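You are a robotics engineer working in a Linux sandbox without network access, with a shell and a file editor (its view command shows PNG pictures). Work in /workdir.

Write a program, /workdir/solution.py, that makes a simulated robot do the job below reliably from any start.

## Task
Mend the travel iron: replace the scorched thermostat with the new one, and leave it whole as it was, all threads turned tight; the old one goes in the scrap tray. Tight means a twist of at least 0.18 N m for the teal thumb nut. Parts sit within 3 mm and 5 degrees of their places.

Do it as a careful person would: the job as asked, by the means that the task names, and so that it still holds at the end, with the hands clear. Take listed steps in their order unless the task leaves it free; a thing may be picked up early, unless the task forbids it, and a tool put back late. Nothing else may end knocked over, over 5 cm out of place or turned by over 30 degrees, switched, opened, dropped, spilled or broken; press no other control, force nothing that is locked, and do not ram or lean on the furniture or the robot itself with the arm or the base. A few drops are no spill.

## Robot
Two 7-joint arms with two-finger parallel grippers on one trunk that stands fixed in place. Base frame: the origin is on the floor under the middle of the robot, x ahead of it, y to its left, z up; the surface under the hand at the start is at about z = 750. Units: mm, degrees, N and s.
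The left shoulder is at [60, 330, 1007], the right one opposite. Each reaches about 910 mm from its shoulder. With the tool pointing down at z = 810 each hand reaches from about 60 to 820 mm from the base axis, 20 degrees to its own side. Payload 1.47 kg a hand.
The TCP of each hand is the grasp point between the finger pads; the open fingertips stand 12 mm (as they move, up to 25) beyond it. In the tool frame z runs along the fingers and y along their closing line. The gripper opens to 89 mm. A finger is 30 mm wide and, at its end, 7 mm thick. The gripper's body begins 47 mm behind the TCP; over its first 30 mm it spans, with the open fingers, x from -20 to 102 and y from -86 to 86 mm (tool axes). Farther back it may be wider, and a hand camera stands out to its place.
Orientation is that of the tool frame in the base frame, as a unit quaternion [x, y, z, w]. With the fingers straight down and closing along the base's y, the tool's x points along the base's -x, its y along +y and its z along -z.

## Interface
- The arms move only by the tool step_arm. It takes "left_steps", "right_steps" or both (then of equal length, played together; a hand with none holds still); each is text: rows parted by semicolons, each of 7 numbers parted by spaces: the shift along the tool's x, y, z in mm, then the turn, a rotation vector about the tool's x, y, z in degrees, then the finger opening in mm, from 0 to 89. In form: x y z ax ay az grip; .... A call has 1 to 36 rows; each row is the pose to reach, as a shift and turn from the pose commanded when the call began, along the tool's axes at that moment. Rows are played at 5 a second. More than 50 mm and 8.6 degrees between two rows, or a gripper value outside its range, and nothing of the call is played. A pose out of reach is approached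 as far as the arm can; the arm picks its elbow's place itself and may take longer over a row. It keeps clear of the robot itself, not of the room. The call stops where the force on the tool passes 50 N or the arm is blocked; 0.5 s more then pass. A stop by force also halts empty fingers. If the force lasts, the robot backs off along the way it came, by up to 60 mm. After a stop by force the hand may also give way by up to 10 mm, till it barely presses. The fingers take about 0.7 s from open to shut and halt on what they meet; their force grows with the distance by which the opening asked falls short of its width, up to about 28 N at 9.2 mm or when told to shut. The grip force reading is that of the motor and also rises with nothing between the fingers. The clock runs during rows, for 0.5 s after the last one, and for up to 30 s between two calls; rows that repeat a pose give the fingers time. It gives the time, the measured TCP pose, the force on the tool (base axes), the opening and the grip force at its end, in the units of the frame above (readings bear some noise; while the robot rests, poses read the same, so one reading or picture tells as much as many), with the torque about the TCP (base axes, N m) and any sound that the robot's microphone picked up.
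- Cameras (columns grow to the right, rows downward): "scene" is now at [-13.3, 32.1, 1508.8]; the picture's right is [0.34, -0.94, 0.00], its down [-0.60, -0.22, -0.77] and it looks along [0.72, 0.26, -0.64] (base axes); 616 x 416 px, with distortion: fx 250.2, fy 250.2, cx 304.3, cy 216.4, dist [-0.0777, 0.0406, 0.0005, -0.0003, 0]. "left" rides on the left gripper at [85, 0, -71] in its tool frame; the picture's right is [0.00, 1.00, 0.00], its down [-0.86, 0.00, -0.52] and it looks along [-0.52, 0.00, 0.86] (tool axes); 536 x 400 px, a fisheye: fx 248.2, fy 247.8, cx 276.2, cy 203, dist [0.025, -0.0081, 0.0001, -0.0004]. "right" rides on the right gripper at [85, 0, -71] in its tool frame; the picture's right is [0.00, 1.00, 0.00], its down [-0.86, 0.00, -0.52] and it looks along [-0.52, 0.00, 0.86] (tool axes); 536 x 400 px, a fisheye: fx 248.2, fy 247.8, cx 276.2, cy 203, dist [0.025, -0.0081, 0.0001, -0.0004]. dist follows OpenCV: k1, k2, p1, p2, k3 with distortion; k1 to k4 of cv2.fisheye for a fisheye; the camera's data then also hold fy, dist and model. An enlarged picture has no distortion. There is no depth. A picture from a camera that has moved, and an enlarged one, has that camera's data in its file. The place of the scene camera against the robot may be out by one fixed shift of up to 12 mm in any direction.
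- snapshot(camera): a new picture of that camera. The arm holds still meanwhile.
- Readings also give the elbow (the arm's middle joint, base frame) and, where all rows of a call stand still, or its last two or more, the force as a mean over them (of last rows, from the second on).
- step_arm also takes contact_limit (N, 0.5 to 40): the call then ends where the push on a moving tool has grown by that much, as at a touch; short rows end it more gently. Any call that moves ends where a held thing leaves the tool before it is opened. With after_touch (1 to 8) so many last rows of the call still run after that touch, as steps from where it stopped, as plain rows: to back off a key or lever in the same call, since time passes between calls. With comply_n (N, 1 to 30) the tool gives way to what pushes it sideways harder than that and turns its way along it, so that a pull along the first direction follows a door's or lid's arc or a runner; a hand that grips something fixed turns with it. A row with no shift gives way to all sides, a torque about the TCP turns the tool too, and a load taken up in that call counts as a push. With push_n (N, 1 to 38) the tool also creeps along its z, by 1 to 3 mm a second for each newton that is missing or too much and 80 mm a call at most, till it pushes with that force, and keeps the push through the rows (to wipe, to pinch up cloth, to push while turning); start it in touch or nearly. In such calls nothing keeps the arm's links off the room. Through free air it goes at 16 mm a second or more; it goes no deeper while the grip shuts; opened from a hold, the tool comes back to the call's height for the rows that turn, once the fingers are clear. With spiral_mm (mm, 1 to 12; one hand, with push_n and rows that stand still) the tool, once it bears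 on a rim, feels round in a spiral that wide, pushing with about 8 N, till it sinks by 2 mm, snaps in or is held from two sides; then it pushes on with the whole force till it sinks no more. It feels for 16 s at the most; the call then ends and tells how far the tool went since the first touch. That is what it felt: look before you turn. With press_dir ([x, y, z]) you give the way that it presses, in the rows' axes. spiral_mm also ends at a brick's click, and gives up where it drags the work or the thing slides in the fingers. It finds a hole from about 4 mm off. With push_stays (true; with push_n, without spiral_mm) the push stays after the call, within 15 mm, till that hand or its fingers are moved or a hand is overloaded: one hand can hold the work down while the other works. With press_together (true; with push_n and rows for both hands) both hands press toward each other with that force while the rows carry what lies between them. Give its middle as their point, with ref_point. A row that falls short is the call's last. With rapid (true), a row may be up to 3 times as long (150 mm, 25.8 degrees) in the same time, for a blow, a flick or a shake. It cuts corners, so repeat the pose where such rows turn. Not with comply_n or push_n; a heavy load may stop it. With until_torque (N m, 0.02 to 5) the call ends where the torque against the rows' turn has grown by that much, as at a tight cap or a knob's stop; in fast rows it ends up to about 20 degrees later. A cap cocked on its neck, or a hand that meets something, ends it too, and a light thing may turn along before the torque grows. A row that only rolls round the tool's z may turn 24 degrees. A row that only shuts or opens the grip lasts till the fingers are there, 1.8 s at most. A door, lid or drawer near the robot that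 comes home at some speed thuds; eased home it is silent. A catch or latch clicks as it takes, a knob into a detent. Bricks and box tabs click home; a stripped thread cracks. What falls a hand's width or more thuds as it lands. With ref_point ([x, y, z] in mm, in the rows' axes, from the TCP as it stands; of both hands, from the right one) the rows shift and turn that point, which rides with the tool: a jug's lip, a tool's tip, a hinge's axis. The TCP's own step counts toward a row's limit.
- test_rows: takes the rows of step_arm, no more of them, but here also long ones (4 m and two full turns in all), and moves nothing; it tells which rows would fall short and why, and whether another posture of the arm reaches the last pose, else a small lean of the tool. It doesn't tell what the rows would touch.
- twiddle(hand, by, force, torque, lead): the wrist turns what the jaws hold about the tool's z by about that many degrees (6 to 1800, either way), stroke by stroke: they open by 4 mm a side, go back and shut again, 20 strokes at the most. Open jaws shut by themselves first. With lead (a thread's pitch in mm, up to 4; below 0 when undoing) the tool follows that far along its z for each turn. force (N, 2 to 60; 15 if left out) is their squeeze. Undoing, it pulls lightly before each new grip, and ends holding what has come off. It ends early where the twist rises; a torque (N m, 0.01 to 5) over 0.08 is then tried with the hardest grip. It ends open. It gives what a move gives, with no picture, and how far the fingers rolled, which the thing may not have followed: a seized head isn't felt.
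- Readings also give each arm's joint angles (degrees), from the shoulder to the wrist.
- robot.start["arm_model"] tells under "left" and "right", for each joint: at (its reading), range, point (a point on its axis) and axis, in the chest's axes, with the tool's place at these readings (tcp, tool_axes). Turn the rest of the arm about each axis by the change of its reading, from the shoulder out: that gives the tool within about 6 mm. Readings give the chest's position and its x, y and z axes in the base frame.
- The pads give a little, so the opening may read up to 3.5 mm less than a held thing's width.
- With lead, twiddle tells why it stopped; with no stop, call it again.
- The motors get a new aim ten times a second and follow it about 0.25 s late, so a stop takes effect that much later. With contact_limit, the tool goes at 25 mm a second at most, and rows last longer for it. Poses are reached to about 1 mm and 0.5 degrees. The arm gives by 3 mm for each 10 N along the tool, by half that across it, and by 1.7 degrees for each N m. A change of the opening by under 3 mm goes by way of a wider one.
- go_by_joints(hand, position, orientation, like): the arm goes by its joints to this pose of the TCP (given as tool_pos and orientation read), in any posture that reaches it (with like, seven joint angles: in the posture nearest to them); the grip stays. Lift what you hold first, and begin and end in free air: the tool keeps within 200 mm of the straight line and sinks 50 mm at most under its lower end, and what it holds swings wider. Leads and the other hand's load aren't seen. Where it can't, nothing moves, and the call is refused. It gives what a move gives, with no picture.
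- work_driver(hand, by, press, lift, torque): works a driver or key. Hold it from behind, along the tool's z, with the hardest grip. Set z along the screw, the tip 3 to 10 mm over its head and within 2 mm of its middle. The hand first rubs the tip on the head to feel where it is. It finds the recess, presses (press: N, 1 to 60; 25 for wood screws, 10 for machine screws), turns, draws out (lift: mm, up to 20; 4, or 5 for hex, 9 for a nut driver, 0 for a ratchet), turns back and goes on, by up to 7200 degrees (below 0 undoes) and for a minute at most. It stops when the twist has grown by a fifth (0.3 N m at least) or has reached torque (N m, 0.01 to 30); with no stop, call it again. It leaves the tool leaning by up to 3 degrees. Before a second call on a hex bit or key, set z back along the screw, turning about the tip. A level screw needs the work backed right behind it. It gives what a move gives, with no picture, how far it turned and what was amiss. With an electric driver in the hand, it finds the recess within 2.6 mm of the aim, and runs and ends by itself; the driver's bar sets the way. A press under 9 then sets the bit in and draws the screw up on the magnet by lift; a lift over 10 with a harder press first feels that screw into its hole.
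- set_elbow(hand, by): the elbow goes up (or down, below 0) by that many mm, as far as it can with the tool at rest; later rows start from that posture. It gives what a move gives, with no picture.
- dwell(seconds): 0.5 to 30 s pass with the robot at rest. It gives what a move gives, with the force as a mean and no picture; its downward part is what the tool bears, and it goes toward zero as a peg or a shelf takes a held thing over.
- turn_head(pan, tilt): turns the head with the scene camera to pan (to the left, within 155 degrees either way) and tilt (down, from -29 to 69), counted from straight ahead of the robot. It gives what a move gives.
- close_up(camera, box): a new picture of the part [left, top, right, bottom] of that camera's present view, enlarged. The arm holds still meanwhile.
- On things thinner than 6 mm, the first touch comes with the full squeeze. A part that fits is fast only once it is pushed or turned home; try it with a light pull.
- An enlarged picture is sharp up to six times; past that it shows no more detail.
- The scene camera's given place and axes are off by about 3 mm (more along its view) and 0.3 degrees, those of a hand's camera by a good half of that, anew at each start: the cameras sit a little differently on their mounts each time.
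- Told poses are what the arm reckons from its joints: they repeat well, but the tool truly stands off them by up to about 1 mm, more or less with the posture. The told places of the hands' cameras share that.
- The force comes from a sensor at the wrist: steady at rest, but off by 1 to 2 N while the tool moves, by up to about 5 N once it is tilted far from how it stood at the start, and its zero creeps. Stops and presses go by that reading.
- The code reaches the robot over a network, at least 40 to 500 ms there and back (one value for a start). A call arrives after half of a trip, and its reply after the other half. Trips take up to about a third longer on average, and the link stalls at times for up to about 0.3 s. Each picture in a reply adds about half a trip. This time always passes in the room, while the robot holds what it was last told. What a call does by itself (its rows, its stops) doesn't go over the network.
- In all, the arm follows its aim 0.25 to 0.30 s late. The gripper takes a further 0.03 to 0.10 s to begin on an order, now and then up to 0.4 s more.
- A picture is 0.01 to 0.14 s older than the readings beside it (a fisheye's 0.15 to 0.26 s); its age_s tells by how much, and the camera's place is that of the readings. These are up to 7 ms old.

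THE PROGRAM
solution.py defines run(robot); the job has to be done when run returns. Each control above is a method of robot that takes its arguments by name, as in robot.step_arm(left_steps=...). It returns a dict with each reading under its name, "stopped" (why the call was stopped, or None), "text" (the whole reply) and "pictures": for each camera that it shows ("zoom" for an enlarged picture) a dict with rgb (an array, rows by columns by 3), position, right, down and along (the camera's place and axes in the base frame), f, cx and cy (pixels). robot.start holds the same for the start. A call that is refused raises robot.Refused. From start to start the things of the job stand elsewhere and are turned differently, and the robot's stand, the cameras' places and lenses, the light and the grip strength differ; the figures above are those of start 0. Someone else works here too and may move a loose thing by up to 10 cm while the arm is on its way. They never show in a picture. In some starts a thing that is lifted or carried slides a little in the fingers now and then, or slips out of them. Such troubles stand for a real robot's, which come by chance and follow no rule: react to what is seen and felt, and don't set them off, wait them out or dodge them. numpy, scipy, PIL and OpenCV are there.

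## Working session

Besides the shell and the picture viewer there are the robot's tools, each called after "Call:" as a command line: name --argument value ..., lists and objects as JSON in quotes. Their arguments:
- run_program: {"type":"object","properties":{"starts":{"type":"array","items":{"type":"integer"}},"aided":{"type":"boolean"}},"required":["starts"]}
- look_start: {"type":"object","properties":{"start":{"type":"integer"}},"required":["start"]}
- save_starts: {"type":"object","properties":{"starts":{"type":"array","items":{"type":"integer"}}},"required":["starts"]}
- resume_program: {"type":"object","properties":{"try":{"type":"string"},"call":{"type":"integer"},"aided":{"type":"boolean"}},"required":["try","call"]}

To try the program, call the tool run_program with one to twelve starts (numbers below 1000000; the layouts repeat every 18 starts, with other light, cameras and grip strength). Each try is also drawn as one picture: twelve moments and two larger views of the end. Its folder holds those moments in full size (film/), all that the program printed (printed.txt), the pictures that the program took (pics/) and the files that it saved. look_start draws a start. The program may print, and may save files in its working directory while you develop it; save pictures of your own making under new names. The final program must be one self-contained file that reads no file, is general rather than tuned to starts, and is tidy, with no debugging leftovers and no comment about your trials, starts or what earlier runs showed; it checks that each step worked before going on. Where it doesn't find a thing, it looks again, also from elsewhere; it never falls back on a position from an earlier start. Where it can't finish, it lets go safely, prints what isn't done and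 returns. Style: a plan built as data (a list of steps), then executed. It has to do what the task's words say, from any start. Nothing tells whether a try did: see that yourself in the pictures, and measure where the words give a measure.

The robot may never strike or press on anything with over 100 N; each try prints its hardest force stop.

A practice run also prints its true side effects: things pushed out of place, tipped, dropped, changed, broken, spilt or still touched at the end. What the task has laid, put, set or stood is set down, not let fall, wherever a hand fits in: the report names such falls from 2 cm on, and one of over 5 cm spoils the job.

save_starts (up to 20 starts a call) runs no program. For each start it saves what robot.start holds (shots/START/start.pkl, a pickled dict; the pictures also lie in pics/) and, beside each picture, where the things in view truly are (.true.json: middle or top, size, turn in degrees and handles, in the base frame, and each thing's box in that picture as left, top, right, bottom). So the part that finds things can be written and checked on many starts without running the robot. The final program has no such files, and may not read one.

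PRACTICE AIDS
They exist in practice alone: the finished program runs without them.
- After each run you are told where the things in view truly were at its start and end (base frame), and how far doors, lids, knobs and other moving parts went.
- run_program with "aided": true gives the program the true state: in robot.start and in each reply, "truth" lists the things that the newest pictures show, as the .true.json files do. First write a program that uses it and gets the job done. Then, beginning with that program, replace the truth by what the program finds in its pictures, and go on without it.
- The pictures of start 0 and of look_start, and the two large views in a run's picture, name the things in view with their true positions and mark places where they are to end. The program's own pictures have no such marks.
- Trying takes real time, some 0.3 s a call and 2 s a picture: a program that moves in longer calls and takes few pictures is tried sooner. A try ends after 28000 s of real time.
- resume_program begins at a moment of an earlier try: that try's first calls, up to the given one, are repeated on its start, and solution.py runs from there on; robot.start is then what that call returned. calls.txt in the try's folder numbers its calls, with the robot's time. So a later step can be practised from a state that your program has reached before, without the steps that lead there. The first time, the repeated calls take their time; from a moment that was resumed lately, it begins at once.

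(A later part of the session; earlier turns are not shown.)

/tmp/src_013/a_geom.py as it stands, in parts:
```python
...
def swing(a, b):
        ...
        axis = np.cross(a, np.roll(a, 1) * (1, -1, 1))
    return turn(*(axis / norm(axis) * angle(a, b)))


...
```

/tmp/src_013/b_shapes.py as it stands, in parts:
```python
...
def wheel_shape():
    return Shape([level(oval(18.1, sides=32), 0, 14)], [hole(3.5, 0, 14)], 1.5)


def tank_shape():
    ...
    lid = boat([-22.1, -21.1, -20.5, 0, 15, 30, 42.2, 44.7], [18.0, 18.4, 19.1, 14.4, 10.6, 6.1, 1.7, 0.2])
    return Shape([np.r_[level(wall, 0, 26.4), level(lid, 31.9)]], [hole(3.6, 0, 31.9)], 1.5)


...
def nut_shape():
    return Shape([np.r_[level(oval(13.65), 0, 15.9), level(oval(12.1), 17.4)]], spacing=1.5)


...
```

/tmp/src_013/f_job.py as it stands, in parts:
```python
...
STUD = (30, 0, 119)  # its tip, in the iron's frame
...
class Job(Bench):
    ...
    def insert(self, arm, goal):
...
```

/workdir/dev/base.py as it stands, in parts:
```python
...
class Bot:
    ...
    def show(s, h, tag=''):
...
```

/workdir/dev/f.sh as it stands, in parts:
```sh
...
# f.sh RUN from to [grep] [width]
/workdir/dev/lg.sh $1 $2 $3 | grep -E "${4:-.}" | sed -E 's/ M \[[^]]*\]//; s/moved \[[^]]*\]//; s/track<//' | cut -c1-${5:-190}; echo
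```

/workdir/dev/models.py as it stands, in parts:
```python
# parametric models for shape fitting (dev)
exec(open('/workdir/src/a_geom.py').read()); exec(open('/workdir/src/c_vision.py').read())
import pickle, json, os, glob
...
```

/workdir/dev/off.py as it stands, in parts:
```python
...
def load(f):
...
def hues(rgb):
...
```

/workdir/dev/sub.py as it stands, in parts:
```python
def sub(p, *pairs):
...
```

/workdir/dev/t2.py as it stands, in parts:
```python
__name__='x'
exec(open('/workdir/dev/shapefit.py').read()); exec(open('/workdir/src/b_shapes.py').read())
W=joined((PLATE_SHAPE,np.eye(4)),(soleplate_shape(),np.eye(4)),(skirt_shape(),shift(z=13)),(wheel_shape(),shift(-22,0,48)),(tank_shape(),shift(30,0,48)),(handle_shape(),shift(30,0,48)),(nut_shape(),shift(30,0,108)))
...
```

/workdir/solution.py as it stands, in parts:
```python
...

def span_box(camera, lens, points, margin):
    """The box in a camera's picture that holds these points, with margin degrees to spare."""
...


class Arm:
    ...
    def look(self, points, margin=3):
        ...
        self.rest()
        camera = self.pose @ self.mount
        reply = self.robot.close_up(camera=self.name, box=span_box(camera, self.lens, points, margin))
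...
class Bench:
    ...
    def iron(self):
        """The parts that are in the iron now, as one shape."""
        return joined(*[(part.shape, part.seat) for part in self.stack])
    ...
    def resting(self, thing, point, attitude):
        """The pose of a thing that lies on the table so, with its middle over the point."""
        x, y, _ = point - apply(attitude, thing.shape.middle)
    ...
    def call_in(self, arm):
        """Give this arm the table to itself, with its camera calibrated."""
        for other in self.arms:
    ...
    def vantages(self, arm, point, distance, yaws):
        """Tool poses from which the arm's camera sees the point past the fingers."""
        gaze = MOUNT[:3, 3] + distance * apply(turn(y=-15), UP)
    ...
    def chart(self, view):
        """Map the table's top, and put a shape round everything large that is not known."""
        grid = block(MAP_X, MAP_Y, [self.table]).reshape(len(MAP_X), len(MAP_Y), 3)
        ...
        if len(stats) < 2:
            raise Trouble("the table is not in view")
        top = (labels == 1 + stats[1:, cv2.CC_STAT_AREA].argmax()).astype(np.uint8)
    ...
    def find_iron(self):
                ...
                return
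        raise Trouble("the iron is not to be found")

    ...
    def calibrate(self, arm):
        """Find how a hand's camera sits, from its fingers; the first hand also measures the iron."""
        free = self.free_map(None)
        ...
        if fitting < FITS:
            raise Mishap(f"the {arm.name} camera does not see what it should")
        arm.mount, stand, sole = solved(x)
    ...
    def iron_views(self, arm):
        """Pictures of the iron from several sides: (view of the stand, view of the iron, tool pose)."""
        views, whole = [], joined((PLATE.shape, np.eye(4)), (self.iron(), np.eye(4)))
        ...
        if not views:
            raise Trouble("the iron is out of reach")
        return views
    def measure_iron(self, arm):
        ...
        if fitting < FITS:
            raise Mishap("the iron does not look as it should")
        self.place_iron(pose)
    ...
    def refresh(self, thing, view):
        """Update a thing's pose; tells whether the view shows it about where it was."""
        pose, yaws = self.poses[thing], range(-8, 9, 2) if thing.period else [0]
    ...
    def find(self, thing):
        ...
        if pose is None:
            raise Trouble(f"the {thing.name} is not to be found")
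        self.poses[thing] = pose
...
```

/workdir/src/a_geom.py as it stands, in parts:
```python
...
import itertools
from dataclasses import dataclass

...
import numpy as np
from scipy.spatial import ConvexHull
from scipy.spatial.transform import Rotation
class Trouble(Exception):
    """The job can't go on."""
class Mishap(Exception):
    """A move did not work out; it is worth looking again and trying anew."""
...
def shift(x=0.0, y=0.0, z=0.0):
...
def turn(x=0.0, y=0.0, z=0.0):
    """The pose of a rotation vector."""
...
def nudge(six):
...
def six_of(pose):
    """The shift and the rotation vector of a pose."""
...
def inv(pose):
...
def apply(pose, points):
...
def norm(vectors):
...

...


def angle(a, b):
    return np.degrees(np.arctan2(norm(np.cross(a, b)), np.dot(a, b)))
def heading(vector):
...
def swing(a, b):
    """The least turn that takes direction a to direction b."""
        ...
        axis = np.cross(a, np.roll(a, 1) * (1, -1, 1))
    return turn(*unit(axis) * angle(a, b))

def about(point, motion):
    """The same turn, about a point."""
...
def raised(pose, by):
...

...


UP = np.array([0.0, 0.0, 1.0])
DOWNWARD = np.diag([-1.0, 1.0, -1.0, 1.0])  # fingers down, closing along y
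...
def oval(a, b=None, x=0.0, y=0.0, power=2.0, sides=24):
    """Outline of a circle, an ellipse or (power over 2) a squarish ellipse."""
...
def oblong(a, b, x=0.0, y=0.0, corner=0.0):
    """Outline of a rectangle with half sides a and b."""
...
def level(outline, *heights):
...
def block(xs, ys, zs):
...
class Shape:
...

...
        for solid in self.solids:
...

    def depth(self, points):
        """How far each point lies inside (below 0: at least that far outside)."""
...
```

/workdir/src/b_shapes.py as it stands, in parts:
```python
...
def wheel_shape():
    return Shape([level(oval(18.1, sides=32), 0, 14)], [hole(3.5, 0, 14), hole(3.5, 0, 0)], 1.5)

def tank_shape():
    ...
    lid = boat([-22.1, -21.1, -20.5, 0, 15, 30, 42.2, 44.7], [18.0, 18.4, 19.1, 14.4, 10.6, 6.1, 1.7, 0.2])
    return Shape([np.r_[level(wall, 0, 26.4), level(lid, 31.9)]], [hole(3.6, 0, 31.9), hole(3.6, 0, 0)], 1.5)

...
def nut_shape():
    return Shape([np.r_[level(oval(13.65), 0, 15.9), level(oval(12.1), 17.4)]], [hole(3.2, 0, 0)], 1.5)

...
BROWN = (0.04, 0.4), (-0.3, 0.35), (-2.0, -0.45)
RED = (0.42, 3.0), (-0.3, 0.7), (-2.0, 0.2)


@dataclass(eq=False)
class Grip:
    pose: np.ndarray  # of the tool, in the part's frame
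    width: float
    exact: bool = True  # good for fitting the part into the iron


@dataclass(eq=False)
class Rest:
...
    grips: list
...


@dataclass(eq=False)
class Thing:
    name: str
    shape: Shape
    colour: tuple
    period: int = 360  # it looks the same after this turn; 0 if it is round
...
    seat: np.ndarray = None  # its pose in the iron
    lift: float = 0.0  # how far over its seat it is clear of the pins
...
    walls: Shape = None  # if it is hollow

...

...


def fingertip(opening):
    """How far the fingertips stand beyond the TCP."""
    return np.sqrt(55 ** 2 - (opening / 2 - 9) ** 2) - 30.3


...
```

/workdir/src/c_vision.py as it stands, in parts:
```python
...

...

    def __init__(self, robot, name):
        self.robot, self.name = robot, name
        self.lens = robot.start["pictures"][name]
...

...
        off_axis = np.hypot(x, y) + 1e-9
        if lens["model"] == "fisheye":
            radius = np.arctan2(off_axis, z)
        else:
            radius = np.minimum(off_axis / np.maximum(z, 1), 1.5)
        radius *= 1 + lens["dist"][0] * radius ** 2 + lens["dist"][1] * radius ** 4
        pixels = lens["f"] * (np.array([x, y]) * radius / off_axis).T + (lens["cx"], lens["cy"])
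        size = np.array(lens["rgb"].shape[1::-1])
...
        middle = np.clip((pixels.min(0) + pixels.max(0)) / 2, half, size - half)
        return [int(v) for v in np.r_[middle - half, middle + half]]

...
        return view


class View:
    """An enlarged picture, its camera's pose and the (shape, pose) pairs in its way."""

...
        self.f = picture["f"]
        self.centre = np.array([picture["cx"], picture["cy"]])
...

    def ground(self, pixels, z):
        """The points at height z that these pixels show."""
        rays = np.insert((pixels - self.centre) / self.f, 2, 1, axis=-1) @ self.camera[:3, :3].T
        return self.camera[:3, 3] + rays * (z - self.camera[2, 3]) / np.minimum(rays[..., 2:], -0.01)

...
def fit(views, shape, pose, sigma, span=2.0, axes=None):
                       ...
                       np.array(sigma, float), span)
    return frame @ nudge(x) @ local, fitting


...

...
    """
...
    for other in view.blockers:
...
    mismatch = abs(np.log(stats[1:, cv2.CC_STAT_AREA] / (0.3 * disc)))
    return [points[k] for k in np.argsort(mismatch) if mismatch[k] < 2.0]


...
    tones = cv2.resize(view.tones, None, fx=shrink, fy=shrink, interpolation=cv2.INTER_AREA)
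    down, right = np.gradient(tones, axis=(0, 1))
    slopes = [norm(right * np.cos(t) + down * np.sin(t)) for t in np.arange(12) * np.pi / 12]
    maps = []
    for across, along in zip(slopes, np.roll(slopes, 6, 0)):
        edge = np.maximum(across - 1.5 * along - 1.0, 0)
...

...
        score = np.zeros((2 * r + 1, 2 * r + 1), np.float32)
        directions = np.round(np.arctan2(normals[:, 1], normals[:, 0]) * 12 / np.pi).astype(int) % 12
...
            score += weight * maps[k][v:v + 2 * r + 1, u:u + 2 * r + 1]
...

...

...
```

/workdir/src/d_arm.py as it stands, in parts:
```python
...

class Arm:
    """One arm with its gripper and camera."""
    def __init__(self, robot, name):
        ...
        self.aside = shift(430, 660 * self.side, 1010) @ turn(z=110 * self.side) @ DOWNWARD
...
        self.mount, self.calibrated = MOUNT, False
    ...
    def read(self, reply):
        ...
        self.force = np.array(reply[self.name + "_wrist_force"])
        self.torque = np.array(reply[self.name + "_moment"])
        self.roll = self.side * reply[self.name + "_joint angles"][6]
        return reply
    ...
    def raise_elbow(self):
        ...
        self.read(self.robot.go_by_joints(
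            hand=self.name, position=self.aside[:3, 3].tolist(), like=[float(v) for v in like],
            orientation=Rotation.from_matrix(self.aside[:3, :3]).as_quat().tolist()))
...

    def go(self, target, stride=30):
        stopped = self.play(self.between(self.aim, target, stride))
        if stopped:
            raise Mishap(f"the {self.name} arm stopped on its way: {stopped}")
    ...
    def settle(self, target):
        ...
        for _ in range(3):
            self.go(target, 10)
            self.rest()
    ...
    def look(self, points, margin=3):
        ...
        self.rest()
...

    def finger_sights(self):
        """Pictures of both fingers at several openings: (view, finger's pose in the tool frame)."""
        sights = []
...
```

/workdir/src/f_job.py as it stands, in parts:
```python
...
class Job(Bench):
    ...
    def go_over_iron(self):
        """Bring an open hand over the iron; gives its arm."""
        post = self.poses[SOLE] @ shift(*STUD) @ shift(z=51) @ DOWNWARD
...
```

```bash
cd /workdir && cp -r src /tmp/src_013 && python - <<'P'
import sys; sys.path.insert(0,'dev')
from sub import *
sub('src/a_geom.py',('''    def depth(self, points):''','''    @functools.cached_property
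    def cover(self):
        """Points all over the surface."""
        points = [self.corners]
        for solid in self.solids:
            for triangle in solid[ConvexHull(solid).simplices]:
                steps = int(np.ptp(triangle, axis=0).max() / 12) + 1
                shares = [(i, j, steps - i - j) for i in range(steps + 1) for j in range(steps + 1 - i)]
                points.append(shares @ triangle / steps)
        points = np.vstack(points)
        return points[np.unique((points / (12, 12, 4)).round(), axis=0, return_index=True)[1]]

    def depth(self, points):'''),
('''def angle(a, b):''','''def unit(vector):
    return np.asarray(vector) / norm(vector)


def angle(a, b):'''),
('turn(*(axis / norm(axis) * angle(a, b)))','turn(*unit(axis) * angle(a, b))'),
('''UP = np.array(''','''def backed(tool, by):
    """A tool pose, drawn back along its fingers."""
    return tool @ shift(z=-by)


UP = np.array('''))

sub('src/b_shapes.py',
('[hole(3.5, 0, 14)], 1.5)','[hole(3.5, 0, 14), hole(3.5, 0, 0)], 1.5)'),
('[hole(3.6, 0, 31.9)], 1.5)','[hole(3.6, 0, 31.9), hole(3.6, 0, 0)], 1.5)'),
('level(oval(12.1), 17.4)]], spacing=1.5)','level(oval(12.1), 17.4)]], [hole(3.2, 0, 0)], 1.5)'))
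between('src/b_shapes.py','@dataclass(eq=False)\nclass Thing',None,'''@dataclass(eq=False)
class Rest:
    """A way in which a thing can lie on the table."""
    attitude: np.ndarray
    grips: list
    onward: np.ndarray = None  # if it lies wrong: the attitude to turn it to next


@dataclass(eq=False)
class Thing:
    name: str
    shape: Shape
    colour: tuple
    period: int = 360  # it looks the same after this turn; 0 if it is round
    rests: tuple = (Rest(np.eye(4), []),)  # the upright one first
    seat: np.ndarray = None  # its pose in the iron
    lift: float = 0.0  # how far over its seat it is clear of the pins
    parking: tuple = None  # where it best waits, in the iron's frame
    walls: Shape = None  # if it is hollow

    def yaws(self, attitude, step):
        """The turns about the vertical that make it look different in this attitude."""
        return range(0, (self.period or 1) if abs(attitude[2, 2]) > 0.9 else 360, step)

    def rest_at(self, pose):
        """The nearest way of lying, and the pose that looks the same and suits it best."""
        twins = [pose @ turn(z=yaw) for yaw in range(0, 360, self.period or 2)]
        rest, twin = min(itertools.product(self.rests, twins), key=lambda r: -r[0].attitude[2, :3] @ r[1][2, :3])
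        return rest, pose if abs(rest.attitude[2, 2]) > 0.9 else twin


def upright(x, z, width, step=180, slant=0):
    return Rest(turn(y=slant), [Grip(shift(x, 0, z) @ turn(z=yaw) @ DOWNWARD, width) for yaw in range(0, 360, step)])


def toppled(held, down, onward=-UP, slant=0):
    """Lying with one side down, to be turned till another is.

    The pads take the held points, and keep clear of the table before and after the turn.
    """
    sides = np.array([unit(down), unit(onward)])
    axis = unit(np.cross(*sides))
    low, high = (held @ axis).min(), (held @ axis).max()
    grips = []
    for lean, closing in itertools.product((-30, -15, 0, 15, 25, 33, 57, 65), (axis, -axis)):
        along = apply(turn(*axis * lean), sides[0])
        tool = np.eye(4)
        tool[:3, :3] = np.c_[np.cross(closing, along), closing, along]
        beyond = fingertip(high - low) * (sides @ along) + 15 * abs(sides @ tool[:3, 0]) + 1.5
        tool[:3, 3] = np.linalg.solve([*sides, axis], [*(held @ sides.T).max(0) - beyond, (low + high) / 2])
        grips.append(Grip(tool, high - low))
    return Rest(swing(sides[0], -UP), grips, turn(y=slant) @ swing(sides[1], -UP))


def thermostat_rests():
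    grips = [Grip(shift(z=8.3 + abs(lean) / 8) @ turn(z=yaw) @ turn(y=lean) @ shift(z=24.7) @ DOWNWARD,
                  34 if yaw % 180 else 22, exact=lean == yaw % 180 == 0)
             for yaw in (0, 90, 180, 270) for lean in (0, 15, -15, 30, -30, 45, -45)]
    body = level(oblong(17, 11), 0, 20)
    return Rest(np.eye(4), grips), toppled(body, (0, 1, 0)), toppled(body, (1, 0, 0))


def wheel_rests():
    return upright(0, 27, 33, 30), toppled(level(oval(18, 16.5), 0, 14), (1, 0, 0))


def tank_rests():
    body, left, right = tank_shape().corners, (1, 4, 0), (1, -4, 0)
    return (upright(-12, 32, 43.2), toppled(body, left), toppled(body, right),
            toppled(body, (-1, 0, 0)), toppled(body, UP, left))


def handle_rests():
    leg = block([-116, -88.5], [-6.5, 6.5], [5, 40])
    return (upright(-52, 64, 25, slant=17), toppled(leg, (0, 1, 0), slant=17),
            toppled(leg, (0, -1, 0), slant=17), toppled(leg, UP, (0, 1, 0)))


def nut_rests():
    body = level(oval(13.4), 0, 17.4)
    return upright(0, 27, 26.7, 30), toppled(body, (1, 0, 0)), toppled(body, UP, (1, 0, 0))


PLATE = Thing("iron's stand", plate_shape(), GREY)
TRAY = Thing("scrap tray", tray_shape(), RED, 180, walls=tray_walls())
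SOLE = Thing("soleplate", soleplate_shape(), GREY, seat=np.eye(4))
OLD = Thing("scorched thermostat", thermostat_shape(), BROWN, 180, thermostat_rests(), shift(-22, 0, 20), 55)
NEW = Thing("new thermostat", OLD.shape, WHITE, 180, OLD.rests, OLD.seat, OLD.lift)
SKIRT = Thing("skirt", skirt_shape(), TEAL, 360, (upright(-14, 45, 54.3),), shift(0, 0, 13), 116, (260, 115, 0))
WHEEL = Thing("heat wheel", wheel_shape(), GREY, 0, wheel_rests(), shift(-22, 0, 48), 40, (195, 0, 0))
TANK = Thing("water tank", tank_shape(), BLUE, 360, tank_rests(), shift(30, 0, 48), 83, (300, -5, 0))
HANDLE = Thing("handle", handle_shape(), WHITE, 360, handle_rests(), shift(30, 0, 48), 52, (470, 120, 0))
NUT = Thing("thumb nut", nut_shape(), TEAL, 0, nut_rests(), shift(30, 0, 108), 28, (400, 35, 0))
TRAY_FLOOR = 4.0
''')
sub('src/d_arm.py',('''def fingertip(opening):
    """How far the fingertips stand beyond the TCP."""
    return np.sqrt(55 ** 2 - (opening / 2 - 9) ** 2) - 30.3


''',''))
sub('src/b_shapes.py',('''def upright(x, z''','''def fingertip(opening):
    """How far the fingertips stand beyond the TCP."""
    return np.sqrt(55 ** 2 - (opening / 2 - 9) ** 2) - 30.3


def upright(x, z'''))

# ---- vision
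between('src/c_vision.py','class View:','    def ground(self','''class Camera:
    """Takes enlarged pictures, and keeps how the table's wood looks in them."""

    def __init__(self, robot, name):
        self.robot, self.name = robot, name
        self.lens = robot.start["pictures"][name]
        self.wood, self.wood_share = np.array([0.1, -0.35, 4.7]), 0.0

    def box(self, pose, points, margin):
        """The part of the whole picture that holds these points, with margin degrees to spare."""
        lens = self.lens
        x, y, z = apply(inv(pose), points).T
        off_axis = np.hypot(x, y) + 1e-9
        if lens["model"] == "fisheye":
            radius = np.arctan2(off_axis, z)
        else:
            radius = np.minimum(off_axis / np.maximum(z, 1), 1.5)
        radius *= 1 + lens["dist"][0] * radius ** 2 + lens["dist"][1] * radius ** 4
        pixels = lens["f"] * (np.array([x, y]) * radius / off_axis).T + (lens["cx"], lens["cy"])
        size = np.array(lens["rgb"].shape[1::-1])
        half = np.clip(np.ptp(pixels, axis=0) / 2 + lens["f"] * np.radians(margin), size / 12, size / 2)
        middle = np.clip((pixels.min(0) + pixels.max(0)) / 2, half, size - half)
        return [int(v) for v in np.r_[middle - half, middle + half]]

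    def view(self, pose, points, margin):
        picture = self.robot.close_up(camera=self.name, box=self.box(pose, points, margin))["pictures"]["zoom"]
        view = View(picture, pose)
        redness, blueness, lightness = np.moveaxis(view.hues, 2, 0)
        wooden = (abs(redness - 0.15) < 0.3) & (blueness < -0.2) & (lightness > np.percentile(lightness, 75) - 0.9)
        if wooden.mean() > self.wood_share + 0.15:
            self.wood, self.wood_share = np.median(view.hues[wooden], axis=0), wooden.mean()
        view.hues -= self.wood
        return view


class View:
    """An enlarged picture, its camera's pose and the (shape, pose) pairs in its way."""

    def __init__(self, picture, camera):
        self.f = picture["f"]
        self.centre = np.array([picture["cx"], picture["cy"]])
        self.size = np.array(picture["rgb"].shape[1::-1])
        self.camera = camera
        self.blockers = []
        r, g, b = np.moveaxis(cv2.GaussianBlur(picture["rgb"].astype(np.float32), (0, 0), 0.9) + 4, 2, 0)
        self.tones = np.dstack([(r + g + b) / 3, 1.5 * (r - g), 1.5 * (g - b)]) * float(124 / np.percentile(g, 75))
        self.hues = np.log(np.dstack([r / g, b / g, g]))

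    def behind(self, blockers):
        """The same view with more things in its way."""
        view = copy.copy(self)
        view.blockers = self.blockers + blockers
        return view

    def coloured(self, colour):
        low, high = np.transpose(colour)
        return ((self.hues > low) & (self.hues < high)).all(2)

    def silhouette(self, shape, pose):
        mask = np.zeros(self.size[::-1], np.uint8)
        for solid in shape.solids:
            corners = self.pixels(inv(self.camera) @ pose, solid).clip(-9999, 9999)
            cv2.fillConvexPoly(mask, cv2.convexHull(corners.round().astype(np.int32)), 1)
        return mask

    def tint(self, thing, pose):
        """The share of a thing's unhidden silhouette that has its colour."""
        rows, columns = 4 * np.array(np.nonzero(self.silhouette(thing.shape, pose)[::4, ::4]))
        top = apply(pose, thing.shape.corners)[:, 2].max()
        free = self.unhidden(self.ground(np.c_[columns, rows], top))
        return self.coloured(thing.colour)[rows, columns][free].sum() / max(free.sum(), 1)

''')
between('src/c_vision.py','def blobs(',None,'''def blobs(view, thing, height, overlap):
    """Where patches of a thing's colour and about its size lie, the likeliest first.

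    The view's blockers are left out if more than the overlap of them has that colour.
    """
    mask = view.coloured(thing.colour).astype(np.uint8)
    for other in view.blockers:
        covered = cv2.dilate(view.silhouette(*other), np.ones((5, 5))) > 0
        if mask[covered].sum() >= overlap * covered.sum():
            mask[covered] = 0
    _, _, stats, middles = cv2.connectedComponentsWithStats(cv2.morphologyEx(mask, cv2.MORPH_CLOSE, np.ones((3, 3))))
    points = view.ground(middles[1:], height)
    disc = np.pi * (thing.shape.radius * view.f / norm(points - view.camera[:3, 3])) ** 2
    mismatch = abs(np.log(stats[1:, cv2.CC_STAT_AREA] / (0.3 * disc)))
    return [points[k] for k in np.argsort(mismatch) if mismatch[k] < 2.0]


def matcher(view, shape, point, shifts, cell):
    """A function of a pose near the point: how well its outline lies on edges after each shift."""
    back = inv(view.camera)
    shrink = min(apply(back, point)[2] / (view.f * cell), 1.0)
    moves = ((view.pixels(back, point + shifts) - view.pixels(back, point)) * shrink).round().astype(int)
    r = abs(moves).max()
    tones = cv2.resize(view.tones, None, fx=shrink, fy=shrink, interpolation=cv2.INTER_AREA)
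    down, right = np.gradient(tones, axis=(0, 1))
    slopes = [norm(right * np.cos(t) + down * np.sin(t)) for t in np.arange(12) * np.pi / 12]
    maps = []
    for across, along in zip(slopes, np.roll(slopes, 6, 0)):
        edge = np.maximum(across - 1.5 * along - 1.0, 0)
        maps.append(np.pad(cv2.GaussianBlur(edge / (edge + 5), (0, 0), 0.8), r + 1).astype(np.float32))

    def match(pose):
        index, at, normals = view.contour(shape, back @ pose)
        score = np.zeros((2 * r + 1, 2 * r + 1), np.float32)
        directions = np.round(np.arctan2(normals[:, 1], normals[:, 0]) * 12 / np.pi).astype(int) % 12
        for (u, v), k, weight in zip((at * shrink).astype(int) + 1, directions, shape.weights[index].tolist()):
            score += weight * maps[k][v:v + 2 * r + 1, u:u + 2 * r + 1]
        return score[moves[:, 1] + r, moves[:, 0] + r] / (shape.weights[index].sum() + 15)

    return match


def search(views, shape, poses, reach, lift=0):
    """Shift each pose by up to reach sideways and lift up or down to where it matches the edges; best first."""
    cell = max(0.04 * shape.radius, 1.2)
    shifts = cell * block(*[np.arange(-round(far / cell), round(far / cell) + 1) for far in (reach, reach, lift)])
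    matchers = [matcher(view, shape, apply(poses[0], shape.middle), shifts, cell) for view in views]
    matches = []
    for pose in poses:
        scores = sum(match(pose) for match in matchers)
        matches.append((scores.max(), shift(*shifts[scores.argmax()]) @ pose))
    return [pose for _, pose in sorted(matches, key=lambda match: -match[0])]


def best_fit(views, thing, guesses, sigma, span, axes=None, near=None):
    """Refine the guesses; gives the best pose and how far edges and colour agree with it (0 to 1)."""
    results = []
    for guess in guesses:
        pose, fitting = fit(views, thing.shape, guess, sigma, span, axes)
        tint = np.mean([view.tint(thing, pose) for view in views])
        turned = 0 if near is None else norm(six_of(inv(near) @ pose)[3:])
        results.append((pose, fitting * min(tint / 0.25, 1) - turned / 400))
    return max(results, key=lambda result: result[1])


def track(view, thing, pose, variants, reach, sigma, axes=None):
    """Fit a thing near a pose; where that agrees badly, also near the variants of that pose."""
    result = best_fit([view], thing, [pose], sigma, 2.5, axes, pose)
    if result[1] > 0.85:
        return result
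    return best_fit([view], thing, [pose, *search([view], thing.shape, variants, reach)[:5]], sigma, 2.5, axes, pose)
''')
sub('src/c_vision.py',('local, fitting\n\n\n\n\n','local, fitting\n\n\n'))
between('src/d_arm.py','def span_box','class Arm','')
sub('src/d_arm.py',('self.lens = robot.start["pictures"][name]','self.camera = Camera(robot, name)'))
between('src/d_arm.py','        camera = self.pose @ self.mount','\n    def finger_sights','''        view = self.camera.view(self.pose @ self.mount, points, margin)
        return view.behind([(hand_shape(round(self.width), False), self.pose)])
''')
P
```

```text
(no output)
```

```bash
cd /workdir && python - <<'P'
import sys; sys.path.insert(0,'dev')
from sub import *
sub('src/c_vision.py',('''        top = apply(pose, thing.shape.corners)[:, 2].max()
        free = self.unhidden(self.ground(np.c_[columns, rows], top))
''','''        nearest = apply(inv(self.camera) @ pose, thing.shape.corners)[:, 2].min()
        free = self.unhidden(self.camera[:3, 3] + nearest * self.rays(np.c_[columns, rows]))
'''),('''    def ground(self, pixels, z):
        """The points at height z that these pixels show."""
        rays = np.insert((pixels - self.centre) / self.f, 2, 1, axis=-1) @ self.camera[:3, :3].T
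''','''    def rays(self, pixels):
        return np.insert((pixels - self.centre) / self.f, 2, 1, axis=-1) @ self.camera[:3, :3].T

    def ground(self, pixels, z):
        """The points at height z that these pixels show."""
        rays = self.rays(pixels)
'''))
P
cat > src/e_bench.py <<'E'


# ---------------------------------------------------------------- what lies where

TABLE_HEIGHT = 750.0
CELL = 5.0  # of the table's map
MAP_X, MAP_Y = np.arange(250, 1100, CELL), np.arange(-600, 900, CELL)
FITS, SURE = 0.55, 0.74  # agreement with a picture: of a thing that is expected, and of one that is sought
LYING = (4, 4, 0, 0, 0, 6)  # doubt about a thing that lies on something level
ANYHOW = (4, 4, 4, 8, 8, 8)


def cells(points):
    """Where points lie on the table's map."""
    return (np.asarray(points)[..., 1::-1] - (MAP_Y[0], MAP_X[0])) / CELL


def on_map(layer, points):
    return sample(layer, np.atleast_3d(cells(points).T).T).reshape(np.shape(points)[:-1])


def stamp(layer, points, value):
    cv2.fillConvexPoly(layer, cv2.convexHull(cells(points).round().astype(np.int32)), value)


class Bench:
    """The poses of the things, and the ways of the arms between them."""

    def __init__(self, robot):
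        self.arms = [Arm(robot, "left"), Arm(robot, "right")]
        self.poses = {}  # of the things that are not in a hand
        self.stack = [SOLE, OLD, SKIRT, WHEEL, TANK, HANDLE, NUT]  # the parts in the iron
        self.heading = 0.0  # of the iron's nose
        self.table = TABLE_HEIGHT
        self.top = np.ones((len(MAP_X), len(MAP_Y)), np.uint8)  # map of the table's top
        self.clutter = []  # (shape, pose) round whatever else stands there

    def others(self, *things):
        return [(t.walls or t.shape, pose) for t, pose in self.poses.items() if t not in things]

    def iron(self, *more):
        """The parts that are in the iron now, as one shape."""
        return joined(*[(part.shape, part.seat) for part in [*self.stack, *more]])

    def place_iron(self, pose):
        self.heading = heading(pose[:3, 0])
        self.poses.update({part: pose @ part.seat for part in self.stack})

    # ---- room

    def room(self, shape, pose, *ignored):
        return min([60.0] + [gap(shape, pose, *obstacle) for obstacle in self.others(*ignored) + self.clutter])

    def altitude(self, shape, pose):
        return apply(pose, shape.corners)[:, 2].min() - self.table

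    def resting(self, thing, point, attitude):
        """The pose of a thing that lies on the table so, with its middle over the point."""
        x, y, _ = point - apply(attitude, thing.shape.middle)
        return shift(x, y, -self.altitude(thing.shape, attitude)) @ attitude

    def inland_map(self):
        """For each place on the table, how far it is from the edge."""
        return cv2.distanceTransform(self.top, cv2.DIST_L2, 5) * CELL

    def free_map(self, thing):
        """For each place on the table, how far it is from any other thing and from a rim along the edge."""
        free = self.top.copy()
        for shape, pose in self.others(thing) + self.clutter:
            stamp(free, apply(pose, shape.corners), 0)
        return np.minimum(cv2.distanceTransform(free, cv2.DIST_L2, 5) * CELL, self.inland_map() - 25)

    def height_map(self, spread):
        """For each place on the table, the height of the tallest thing within the spread."""
        heights = np.full(self.top.shape, self.table, np.float32)
        solids = [apply(pose, solid) for shape, pose in self.others() + self.clutter for solid in shape.solids]
        for solid in sorted(solids, key=lambda solid: solid[:, 2].max()):
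            stamp(heights, solid, solid[:, 2].max())
        return cv2.dilate(heights, np.ones([2 * round(spread / CELL) + 1] * 2))

    # ---- ways

    def way(self, arm, target):
        """Poses from over the arm's place to over the target: low, and rather round things than over them."""
        heights, inland = self.height_map(20), self.inland_map()
        body = hand_shape(round(arm.width)).cover
        if arm.load:
            body = np.r_[body, apply(arm.hold, arm.load.shape.cover)]
        line = np.array([arm.aim, *arm.between(arm.aim, target, 12 if arm.load else 25)])
        bodies = body @ line[:, :3, :3].transpose(0, 2, 1)
        start, end = line[[0, -1], :3, 3]
        aside, low = apply(turn(z=heading(end - start)), (0, 1, 0)), min(start[2], end[2])
        options = []
        for share, bulge in [(0.5, 0), *itertools.product((0.1, 0.5, 0.9), (50, -50, 100, -100, 160, -160))]:
            corners = np.array([start, start + share * (end - start) + bulge * aside, end])
            lengths = np.r_[0, norm(np.diff(corners[:, :2], axis=0)).cumsum()]
            if lengths[2] > 2 * norm((end - start)[:2]) + 1:
                continue
            points = np.transpose([np.interp(np.linspace(0, lengths[2], len(line)), lengths, c) for c in corners.T])
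            floor = maximum_filter1d((on_map(heights, points[:, None] + bodies) - bodies[..., 2]).max(1), 3)
            floor = np.minimum(np.maximum.accumulate(floor), np.maximum.accumulate(floor[::-1])[::-1])
            brink = np.maximum(110 - on_map(inland, points), 0).mean() if arm.load else 0
            for clearance in (20, 14, 8):
                poses = line.copy()
                poses[:, :3, 3] = np.c_[points[:, :2], np.maximum(floor + clearance, low)]
                overreach = max(-min(map(arm.spare_reach, poses)), 0)
                cost = lengths[2] * (1 + (poses[:, 2, 3].mean() - low) / 40 + brink / 20)
                options.append((cost - 40 * clearance + 500 * overreach, poses))
        return list(min(options, key=lambda option: option[0])[1])

    def travel(self, arm, target):
        way = self.way(arm, target)
        if norm(six_of(inv(way[0]) @ way[-1])) < 5:
            way = [arm.aim]
        for leg in (way[:1], way[1:], [target]):
            if any(norm(six_of(inv(arm.aim) @ pose)) > 0.1 for pose in leg):
                arm.go(*leg, stride=25 if arm.load else 40)

    def stand_aside(self, arm):
        if norm(arm.aim[:3, 3] - arm.aside[:3, 3]) > 10:
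            self.travel(arm, arm.aside)
            arm.raise_elbow()

    def withdraw(self):
        for arm in self.arms:
            self.stand_aside(arm)


# ---------------------------------------------------------------- looking

class Lookout(Bench):
    """Finds and measures the things on the bench."""

    def __init__(self, robot):
        super().__init__(robot)
        self.robot = robot
        self.head, self.head_pose = Camera(robot, "scene"), None

    # ---- pictures

    def scene_view(self, points):
        return self.head.view(self.head_pose, points, 1)

    def overview(self):
        return self.scene_view(block([330, 1000], [-430, 680], [self.table]))

    def vantages(self, arm, point, distance, yaws):
        """Tool poses from which the arm's camera sees the point past the fingers."""
        gaze = MOUNT[:3, 3] + distance * apply(turn(y=-15), UP)
        outward = heading(point - arm.shoulder)
        for lean, yaw in itertools.product((0, 15, 30), yaws):
            attitude = turn(z=outward) @ turn(y=-lean) @ turn(z=yaw - outward) @ DOWNWARD
            tool = shift(*point - apply(attitude, gaze)) @ attitude
            if arm.spare_reach(tool) > 3 and abs(arm.roll_at(tool)) < 150 and self.room(hand_shape(89), tool) > 15:
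                yield tool

    def call_in(self, arm):
        """Give this arm the table to itself, with its camera calibrated."""
        for other in self.arms:
            if other is not arm:
                self.stand_aside(other)
        if not arm.calibrated:
            self.calibrate(arm)

    # ---- the table and the iron

    def chart(self, view):
        """Map the table's top, and put a shape round everything large that is not known."""
        grid = block(MAP_X, MAP_Y, [self.table]).reshape(len(MAP_X), len(MAP_Y), 3)
        pixels = view.pixels(inv(view.camera), grid)
        wood = sample(view.coloured(WOOD).astype(np.uint8), pixels) * view.inside(pixels)
        _, labels, stats, _ = cv2.connectedComponentsWithStats(cv2.morphologyEx(wood, cv2.MORPH_OPEN, np.ones((5, 5))))
        if len(stats) < 2:
            raise Mishap("the table is not in view")
        top = (labels == 1 + stats[1:, cv2.CC_STAT_AREA].argmax()).astype(np.uint8)
        cv2.fillConvexPoly(top, cv2.convexHull(cv2.findNonZero(top)), 1)
        self.top = np.pad(top[1:-1, 1:-1], 1)
        unknown = self.top * (1 - wood)
        for known in self.others():
            unknown[sample(view.silhouette(*known), pixels) > 0] = 0
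        unknown = cv2.morphologyEx(unknown, cv2.MORPH_OPEN, np.ones((30, 30)))
        self.clutter = []
        for patch in cv2.findContours(unknown, cv2.RETR_EXTERNAL, cv2.CHAIN_APPROX_SIMPLE)[0]:
            outline = cv2.boxPoints(cv2.minAreaRect(patch))[:, ::-1] * CELL + (MAP_X[0], MAP_Y[0])
            self.clutter.append((Shape([level(outline, 0, 280)], spacing=20.0), shift(z=self.table)))

    def find_iron(self):
        self.poses.clear()
        whole = Thing("iron", self.iron(PLATE), PLATE.colour)
        for pan, tilt in [(5, 50), (20, 42), (-10, 42)]:
            self.robot.turn_head(pan=pan, tilt=tilt)
            picture = self.robot.snapshot(camera="scene")["pictures"]["scene"]
            self.head_pose = shift(*picture["position"])
            self.head_pose[:3, :3] = np.c_[picture["right"], picture["down"], picture["along"]]
            overview = self.overview()
            self.chart(overview)
            self.clutter = []
            pose = self.spot(whole, overview, (8, 8, 8, 0, 0, 6))
            if pose is not None:
                sink = shift(z=self.table - pose[2, 3])
                self.head_pose = overview.camera = sink @ self.head_pose
                self.poses[PLATE] = sink @ pose
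                self.place_iron(sink @ pose)
                self.chart(overview)
                return
        raise Trouble("the iron is not to be found")

    def calibrate(self, arm):
        """Find how a hand's camera sits, from its fingers; the first hand also measures the iron."""
        free = self.free_map(None)
        spots = block(MAP_X[::6], MAP_Y[::6], [self.table])
        spots = spots[on_map(free, spots) > min(0.5 * free.max(), 110)]
        backdrop = spots[norm(spots - (arm.shoulder + (500, 0, 0))).argmin()]
        self.travel(arm, next(self.vantages(arm, backdrop, 260, [90 * arm.side]), arm.aside))
        fingers = arm.finger_sights()
        first = not any(other.calibrated for other in self.arms)
        views, iron = self.iron_views(arm) if first else [], self.iron()
        plate, mount = self.poses[PLATE], arm.mount

        def solved(x):
            return shift(*x[:3]) @ mount @ turn(*x[3:6]), plate @ nudge(x[6:12]), plate @ nudge(x[6:12] + x[12:18])

        def sights(x):
            camera, stand, sole = solved(x)
            seen = [(view, FINGER, inv(camera) @ finger) for view, finger in fingers]
            for (stand_view, iron_view, tool), error in zip(views, x[18:].reshape(-1, 3)):
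                back = inv(shift(*error) @ tool @ camera)
                seen += [(stand_view, PLATE.shape, back @ stand), (iron_view, iron, back @ sole)]
            return seen

        sigma = [1.5, 1, 2.5, 0.3, 0.3, 0.3, 4, 4, 1, 0, 0, 1, 1, 1, 0, 0, 0, 0.5] + [0.35] * 3 * len(views)
        x, fitting = align(sights, sigma, 3)
        if fitting < FITS:
            raise Mishap(f"the {arm.name} camera does not see what it should")
        arm.mount, stand, sole = solved(x)
        arm.calibrated = True
        if first:
            self.table = stand[2, 3]
            self.place_stand(stand)
            self.place_iron(sole)

    def place_stand(self, pose):
        """Take a better pose for the stand; the head's camera was off by as much."""
        self.head_pose = shift(*(pose - self.poses[PLATE])[:3, 3]) @ self.head_pose
        self.poses[PLATE] = pose
        self.place_iron(pose)

    def iron_views(self, arm):
        """Pictures of the iron from several sides: (view of the stand, view of the iron, tool pose)."""
        views, whole = [], self.iron(PLATE)
        for side in (180, 90, 0):
            plate = self.poses[PLATE]
            yaws = self.heading + side + np.array([0, -30, 30])
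            tool = next(self.vantages(arm, apply(plate, (0, 0, 50)), 205, yaws), None)
            if tool is None:
                continue
            self.travel(arm, tool)
            view = arm.look(apply(plate, whole.skin))
            if not views:
                self.place_stand(fit([view], whole, search([view], whole, [plate], 25)[0], LYING, 5)[0])
            views.append((view.behind(self.others(PLATE)), view, arm.pose))
        if not views:
            raise Trouble("the iron is out of reach")
        return views

    def go_over_iron(self):
        """Bring an open hand over the iron; gives its arm."""
        post = self.poses[SOLE] @ shift(*STUD) @ shift(z=51) @ DOWNWARD
        arm = max(self.arms, key=lambda arm: min(arm.spare_reach(post), 0))
        self.call_in(arm)
        self.travel(arm, post)
        arm.grip(89)
        return arm

    def measure_iron(self):
        """Refresh the iron's pose, for it can shift a little in its stand; gives the arm that looked."""
        arm, iron, pose = self.go_over_iron(), Thing("iron", self.iron(), ANY_COLOUR), self.poses[SOLE]
        view = arm.look(apply(pose, iron.shape.skin)).behind(self.others(*self.stack))
        pose, agreement = track(view, iron, pose, [pose @ turn(z=yaw) for yaw in (-1.5, 0, 1.5)], 6, LYING)
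        if agreement < FITS:
            raise Mishap("the iron does not look as it should")
        self.place_iron(pose)
        return arm

    # ---- things that are about where they were

    def refresh(self, thing, view, enough=FITS):
        """Update a thing's pose; tells whether the view shows it about where it was."""
        pose = self.poses[thing]
        yaws = range(-8, 9, 2) if len(thing.yaws(pose, 2)) > 1 else [0]
        variants = [about(apply(pose, thing.shape.middle), turn(z=yaw)) @ pose for yaw in yaws]
        pose, agreement = track(view.behind(self.others(thing)), thing, pose, variants, 10, (*LYING[:5], max(yaws)))
        if agreement > enough:
            self.poses[thing] = pose
        return agreement > enough

    def sees(self, arm, thing, enough=FITS):
        """Refresh a thing's pose from where the hand is; tells whether it is there."""
        view = arm.look(apply(self.poses[thing], thing.shape.skin), 8)
        return self.refresh(thing, view.behind([(arm.load.shape, arm.pose @ arm.hold)] if arm.load else []), enough)

    def measure(self, arm, thing):
        if not self.sees(arm, thing):
            raise Mishap(f"the {thing.name} is not where it should be")

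    def review(self):
        """Check with the head's camera what lies on the table; gives what is no longer there."""
        self.withdraw()
        loose = [thing for thing in self.poses if thing is not PLATE and thing not in self.stack]
        gone = [t for t in loose if not self.refresh(t, self.scene_view(apply(self.poses[t], t.shape.skin)))]
        for thing in gone:
            del self.poses[thing]
        return gone

    # ---- things that may be anywhere

    def patches(self, thing, view, overlap):
        """The points on the table where the view shows something like the thing."""
        height = self.table + np.ptp(thing.shape.corners[:, 2]) / 2
        return [point for point in blobs(view.behind(self.others()), thing, height, overlap) if on_map(self.top, point)
                and all(shape.depth(apply(inv(pose), [point]))[0] < 0 for shape, pose in self.clutter)]

    def lying(self, thing, point, rest):
        """The poses of a thing that lies so at this point, turned every way."""
        return [self.resting(thing, point, turn(z=self.heading + yaw) @ rest.attitude)
                for yaw in thing.yaws(rest.attitude, 8)]

    def spot(self, thing, overview, sigma=LYING):
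        """The pose of a thing that the head's camera sees upright on the table, or None."""
        reach = 0.7 * thing.shape.radius + 14
        for point in self.patches(thing, overview, 0)[:4]:
            view = self.scene_view(point + block([-1, 1], [-1, 1], [0]) * (thing.shape.radius + reach / 2))
            views = [view.behind(self.others())]
            guesses = search(views, thing.shape, self.lying(thing, point, thing.rests[0]), reach)
            pose, agreement = best_fit(views, thing, guesses[:3], sigma, 4)
            if agreement > (FITS + SURE) / 2:
                return pose
        return None

    def find(self, thing):
        self.withdraw()
        pose = self.spot(thing, self.overview())
        self.poses[thing] = self.hunt(thing) if pose is None else pose

    def hunt(self, thing):
        """The pose of a thing that may lie anywhere and anyhow."""
        visited = []
        for point in self.leads(thing):
            if all(norm((point - other)[:2]) > 20 for other in visited):
                visited.append(point)
                pose, agreement = self.examine(thing, point)
                if agreement > SURE:
                    return thing.rest_at(pose)[1]
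        raise Trouble(f"the {thing.name} is not to be found")

    def leads(self, thing):
        """Points worth a close look: what the head sees, the iron, what the hands see round it, the stand."""
        self.withdraw()
        yield from self.patches(thing, self.overview(), 0.3)[:3]
        plate = self.poses[PLATE]
        yield apply(plate @ thing.seat, thing.shape.middle)
        for place in sorted(block([0, 220, -220, 440, -440], [-70, 150], [0]), key=norm):
            for view in self.views_of(apply(plate, place), 150, 1):
                yield from self.patches(thing, view, 0.3)[:2]
        yield from apply(plate, sorted(block(range(-100, 101, 50), [-50, 0, 50], [20]), key=norm))

    def views_of(self, point, radius, count):
        """Pictures of what lies round a point, from as many sides, by the hand that reaches best."""
        distance = 150 + radius + 0.5 * (min(on_map(self.height_map(80), point) - self.table, 130))
        posts = {}
        for arm in sorted(self.arms, key=lambda arm: norm(arm.shoulder - point) + 150 * (not arm.calibrated)):
            sides = [arm.side * (side + np.array([0, 25, -25])) for side in (70, 160, 250)]
            tools = [next(self.vantages(arm, point, distance, yaws), None) for yaws in sides]
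            posts[arm] = [tool for tool in tools if tool is not None][:count]
        arm, views = max(posts, key=lambda arm: len(posts[arm])), []
        for tool in posts[arm]:
            self.call_in(arm)
            self.travel(arm, tool)
            arm.grip(89)
            views.append(arm.look(point + block([-radius, radius], [-radius, radius], [0])))
        return views

    def examine(self, thing, point):
        """The likeliest pose of a thing near a point, and its agreement with pictures from several sides."""
        shape, reach = thing.shape, 0.5 * thing.shape.radius + 22
        views = [view.behind(self.others()) for view in self.views_of(point, shape.radius + reach / 2, 3)]
        if not views:
            return None, 0.0
        flat = [self.lying(thing, point, rest) for rest in thing.rests]
        guesses = [guess for poses in flat for guess in search(views, shape, poses, reach)[:2]]
        on_table = best_fit(views, thing, guesses, LYING, 3)
        if on_table[1] > 0.85 or len(views) == 1:
            return on_table
        tumbles = Rotation.random(1200 if thing.period else 200, 0).as_rotvec(degrees=True)
        poses = sum(flat, [self.resting(thing, point, turn(*tumble)) for tumble in tumbles])
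        guesses = [on_table[0]]
        for height in np.arange(12, min(on_map(self.height_map(reach), point) - self.table, 80) + 13, 28):
            guesses += search(views, shape, [raised(pose, height) for pose in poses], reach, 15)[:8]
        anyhow = best_fit(views, thing, guesses, ANYHOW, 5)
        return anyhow if anyhow[1] > on_table[1] and apart(shape, anyhow[0], on_table[0]) > 3 else on_table
E
python - <<'P'
import sys; sys.path.insert(0,'/workdir/dev')
from sub import *
sub('src/a_geom.py',('from scipy.spatial import ConvexHull','from scipy.ndimage import maximum_filter1d\nfrom scipy.spatial import ConvexHull'),('from dataclasses import dataclass','from dataclasses import dataclass, field'))
sub('src/b_shapes.py',('    seat: np.ndarray = None  # its pose in the iron','    seat: np.ndarray = field(default_factory=shift)  # its pose in the iron'),
(', GREY, seat=np.eye(4))',', GREY)'),('TRAY_FLOOR = 4.0\n',"TRAY_FLOOR = 4.0\nSTUD = (30, 0, 119)  # its tip, in the iron's frame\n"),
('(-0.3, 0.7), (-2.0, 0.2)\n','(-0.3, 0.7), (-2.0, 0.2)\nANY_COLOUR = (-9, 9), (-9, 9), (-9, 9)\n'))
sub('src/d_arm.py',('''    def go(self, target, stride=30):
        stopped = self.play(self.between(self.aim, target, stride))
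''','''    def go(self, *stops, stride):
        legs = zip((self.aim, *stops), stops)
        stopped = self.play([pose for start, end in legs for pose in self.between(start, end, stride)])
'''),('self.go(target, 10)','self.go(target, stride=10)'),
('''        self.torque = np.array(reply[self.name + "_moment"])
''',''))
P
```

```text
(no output)
```

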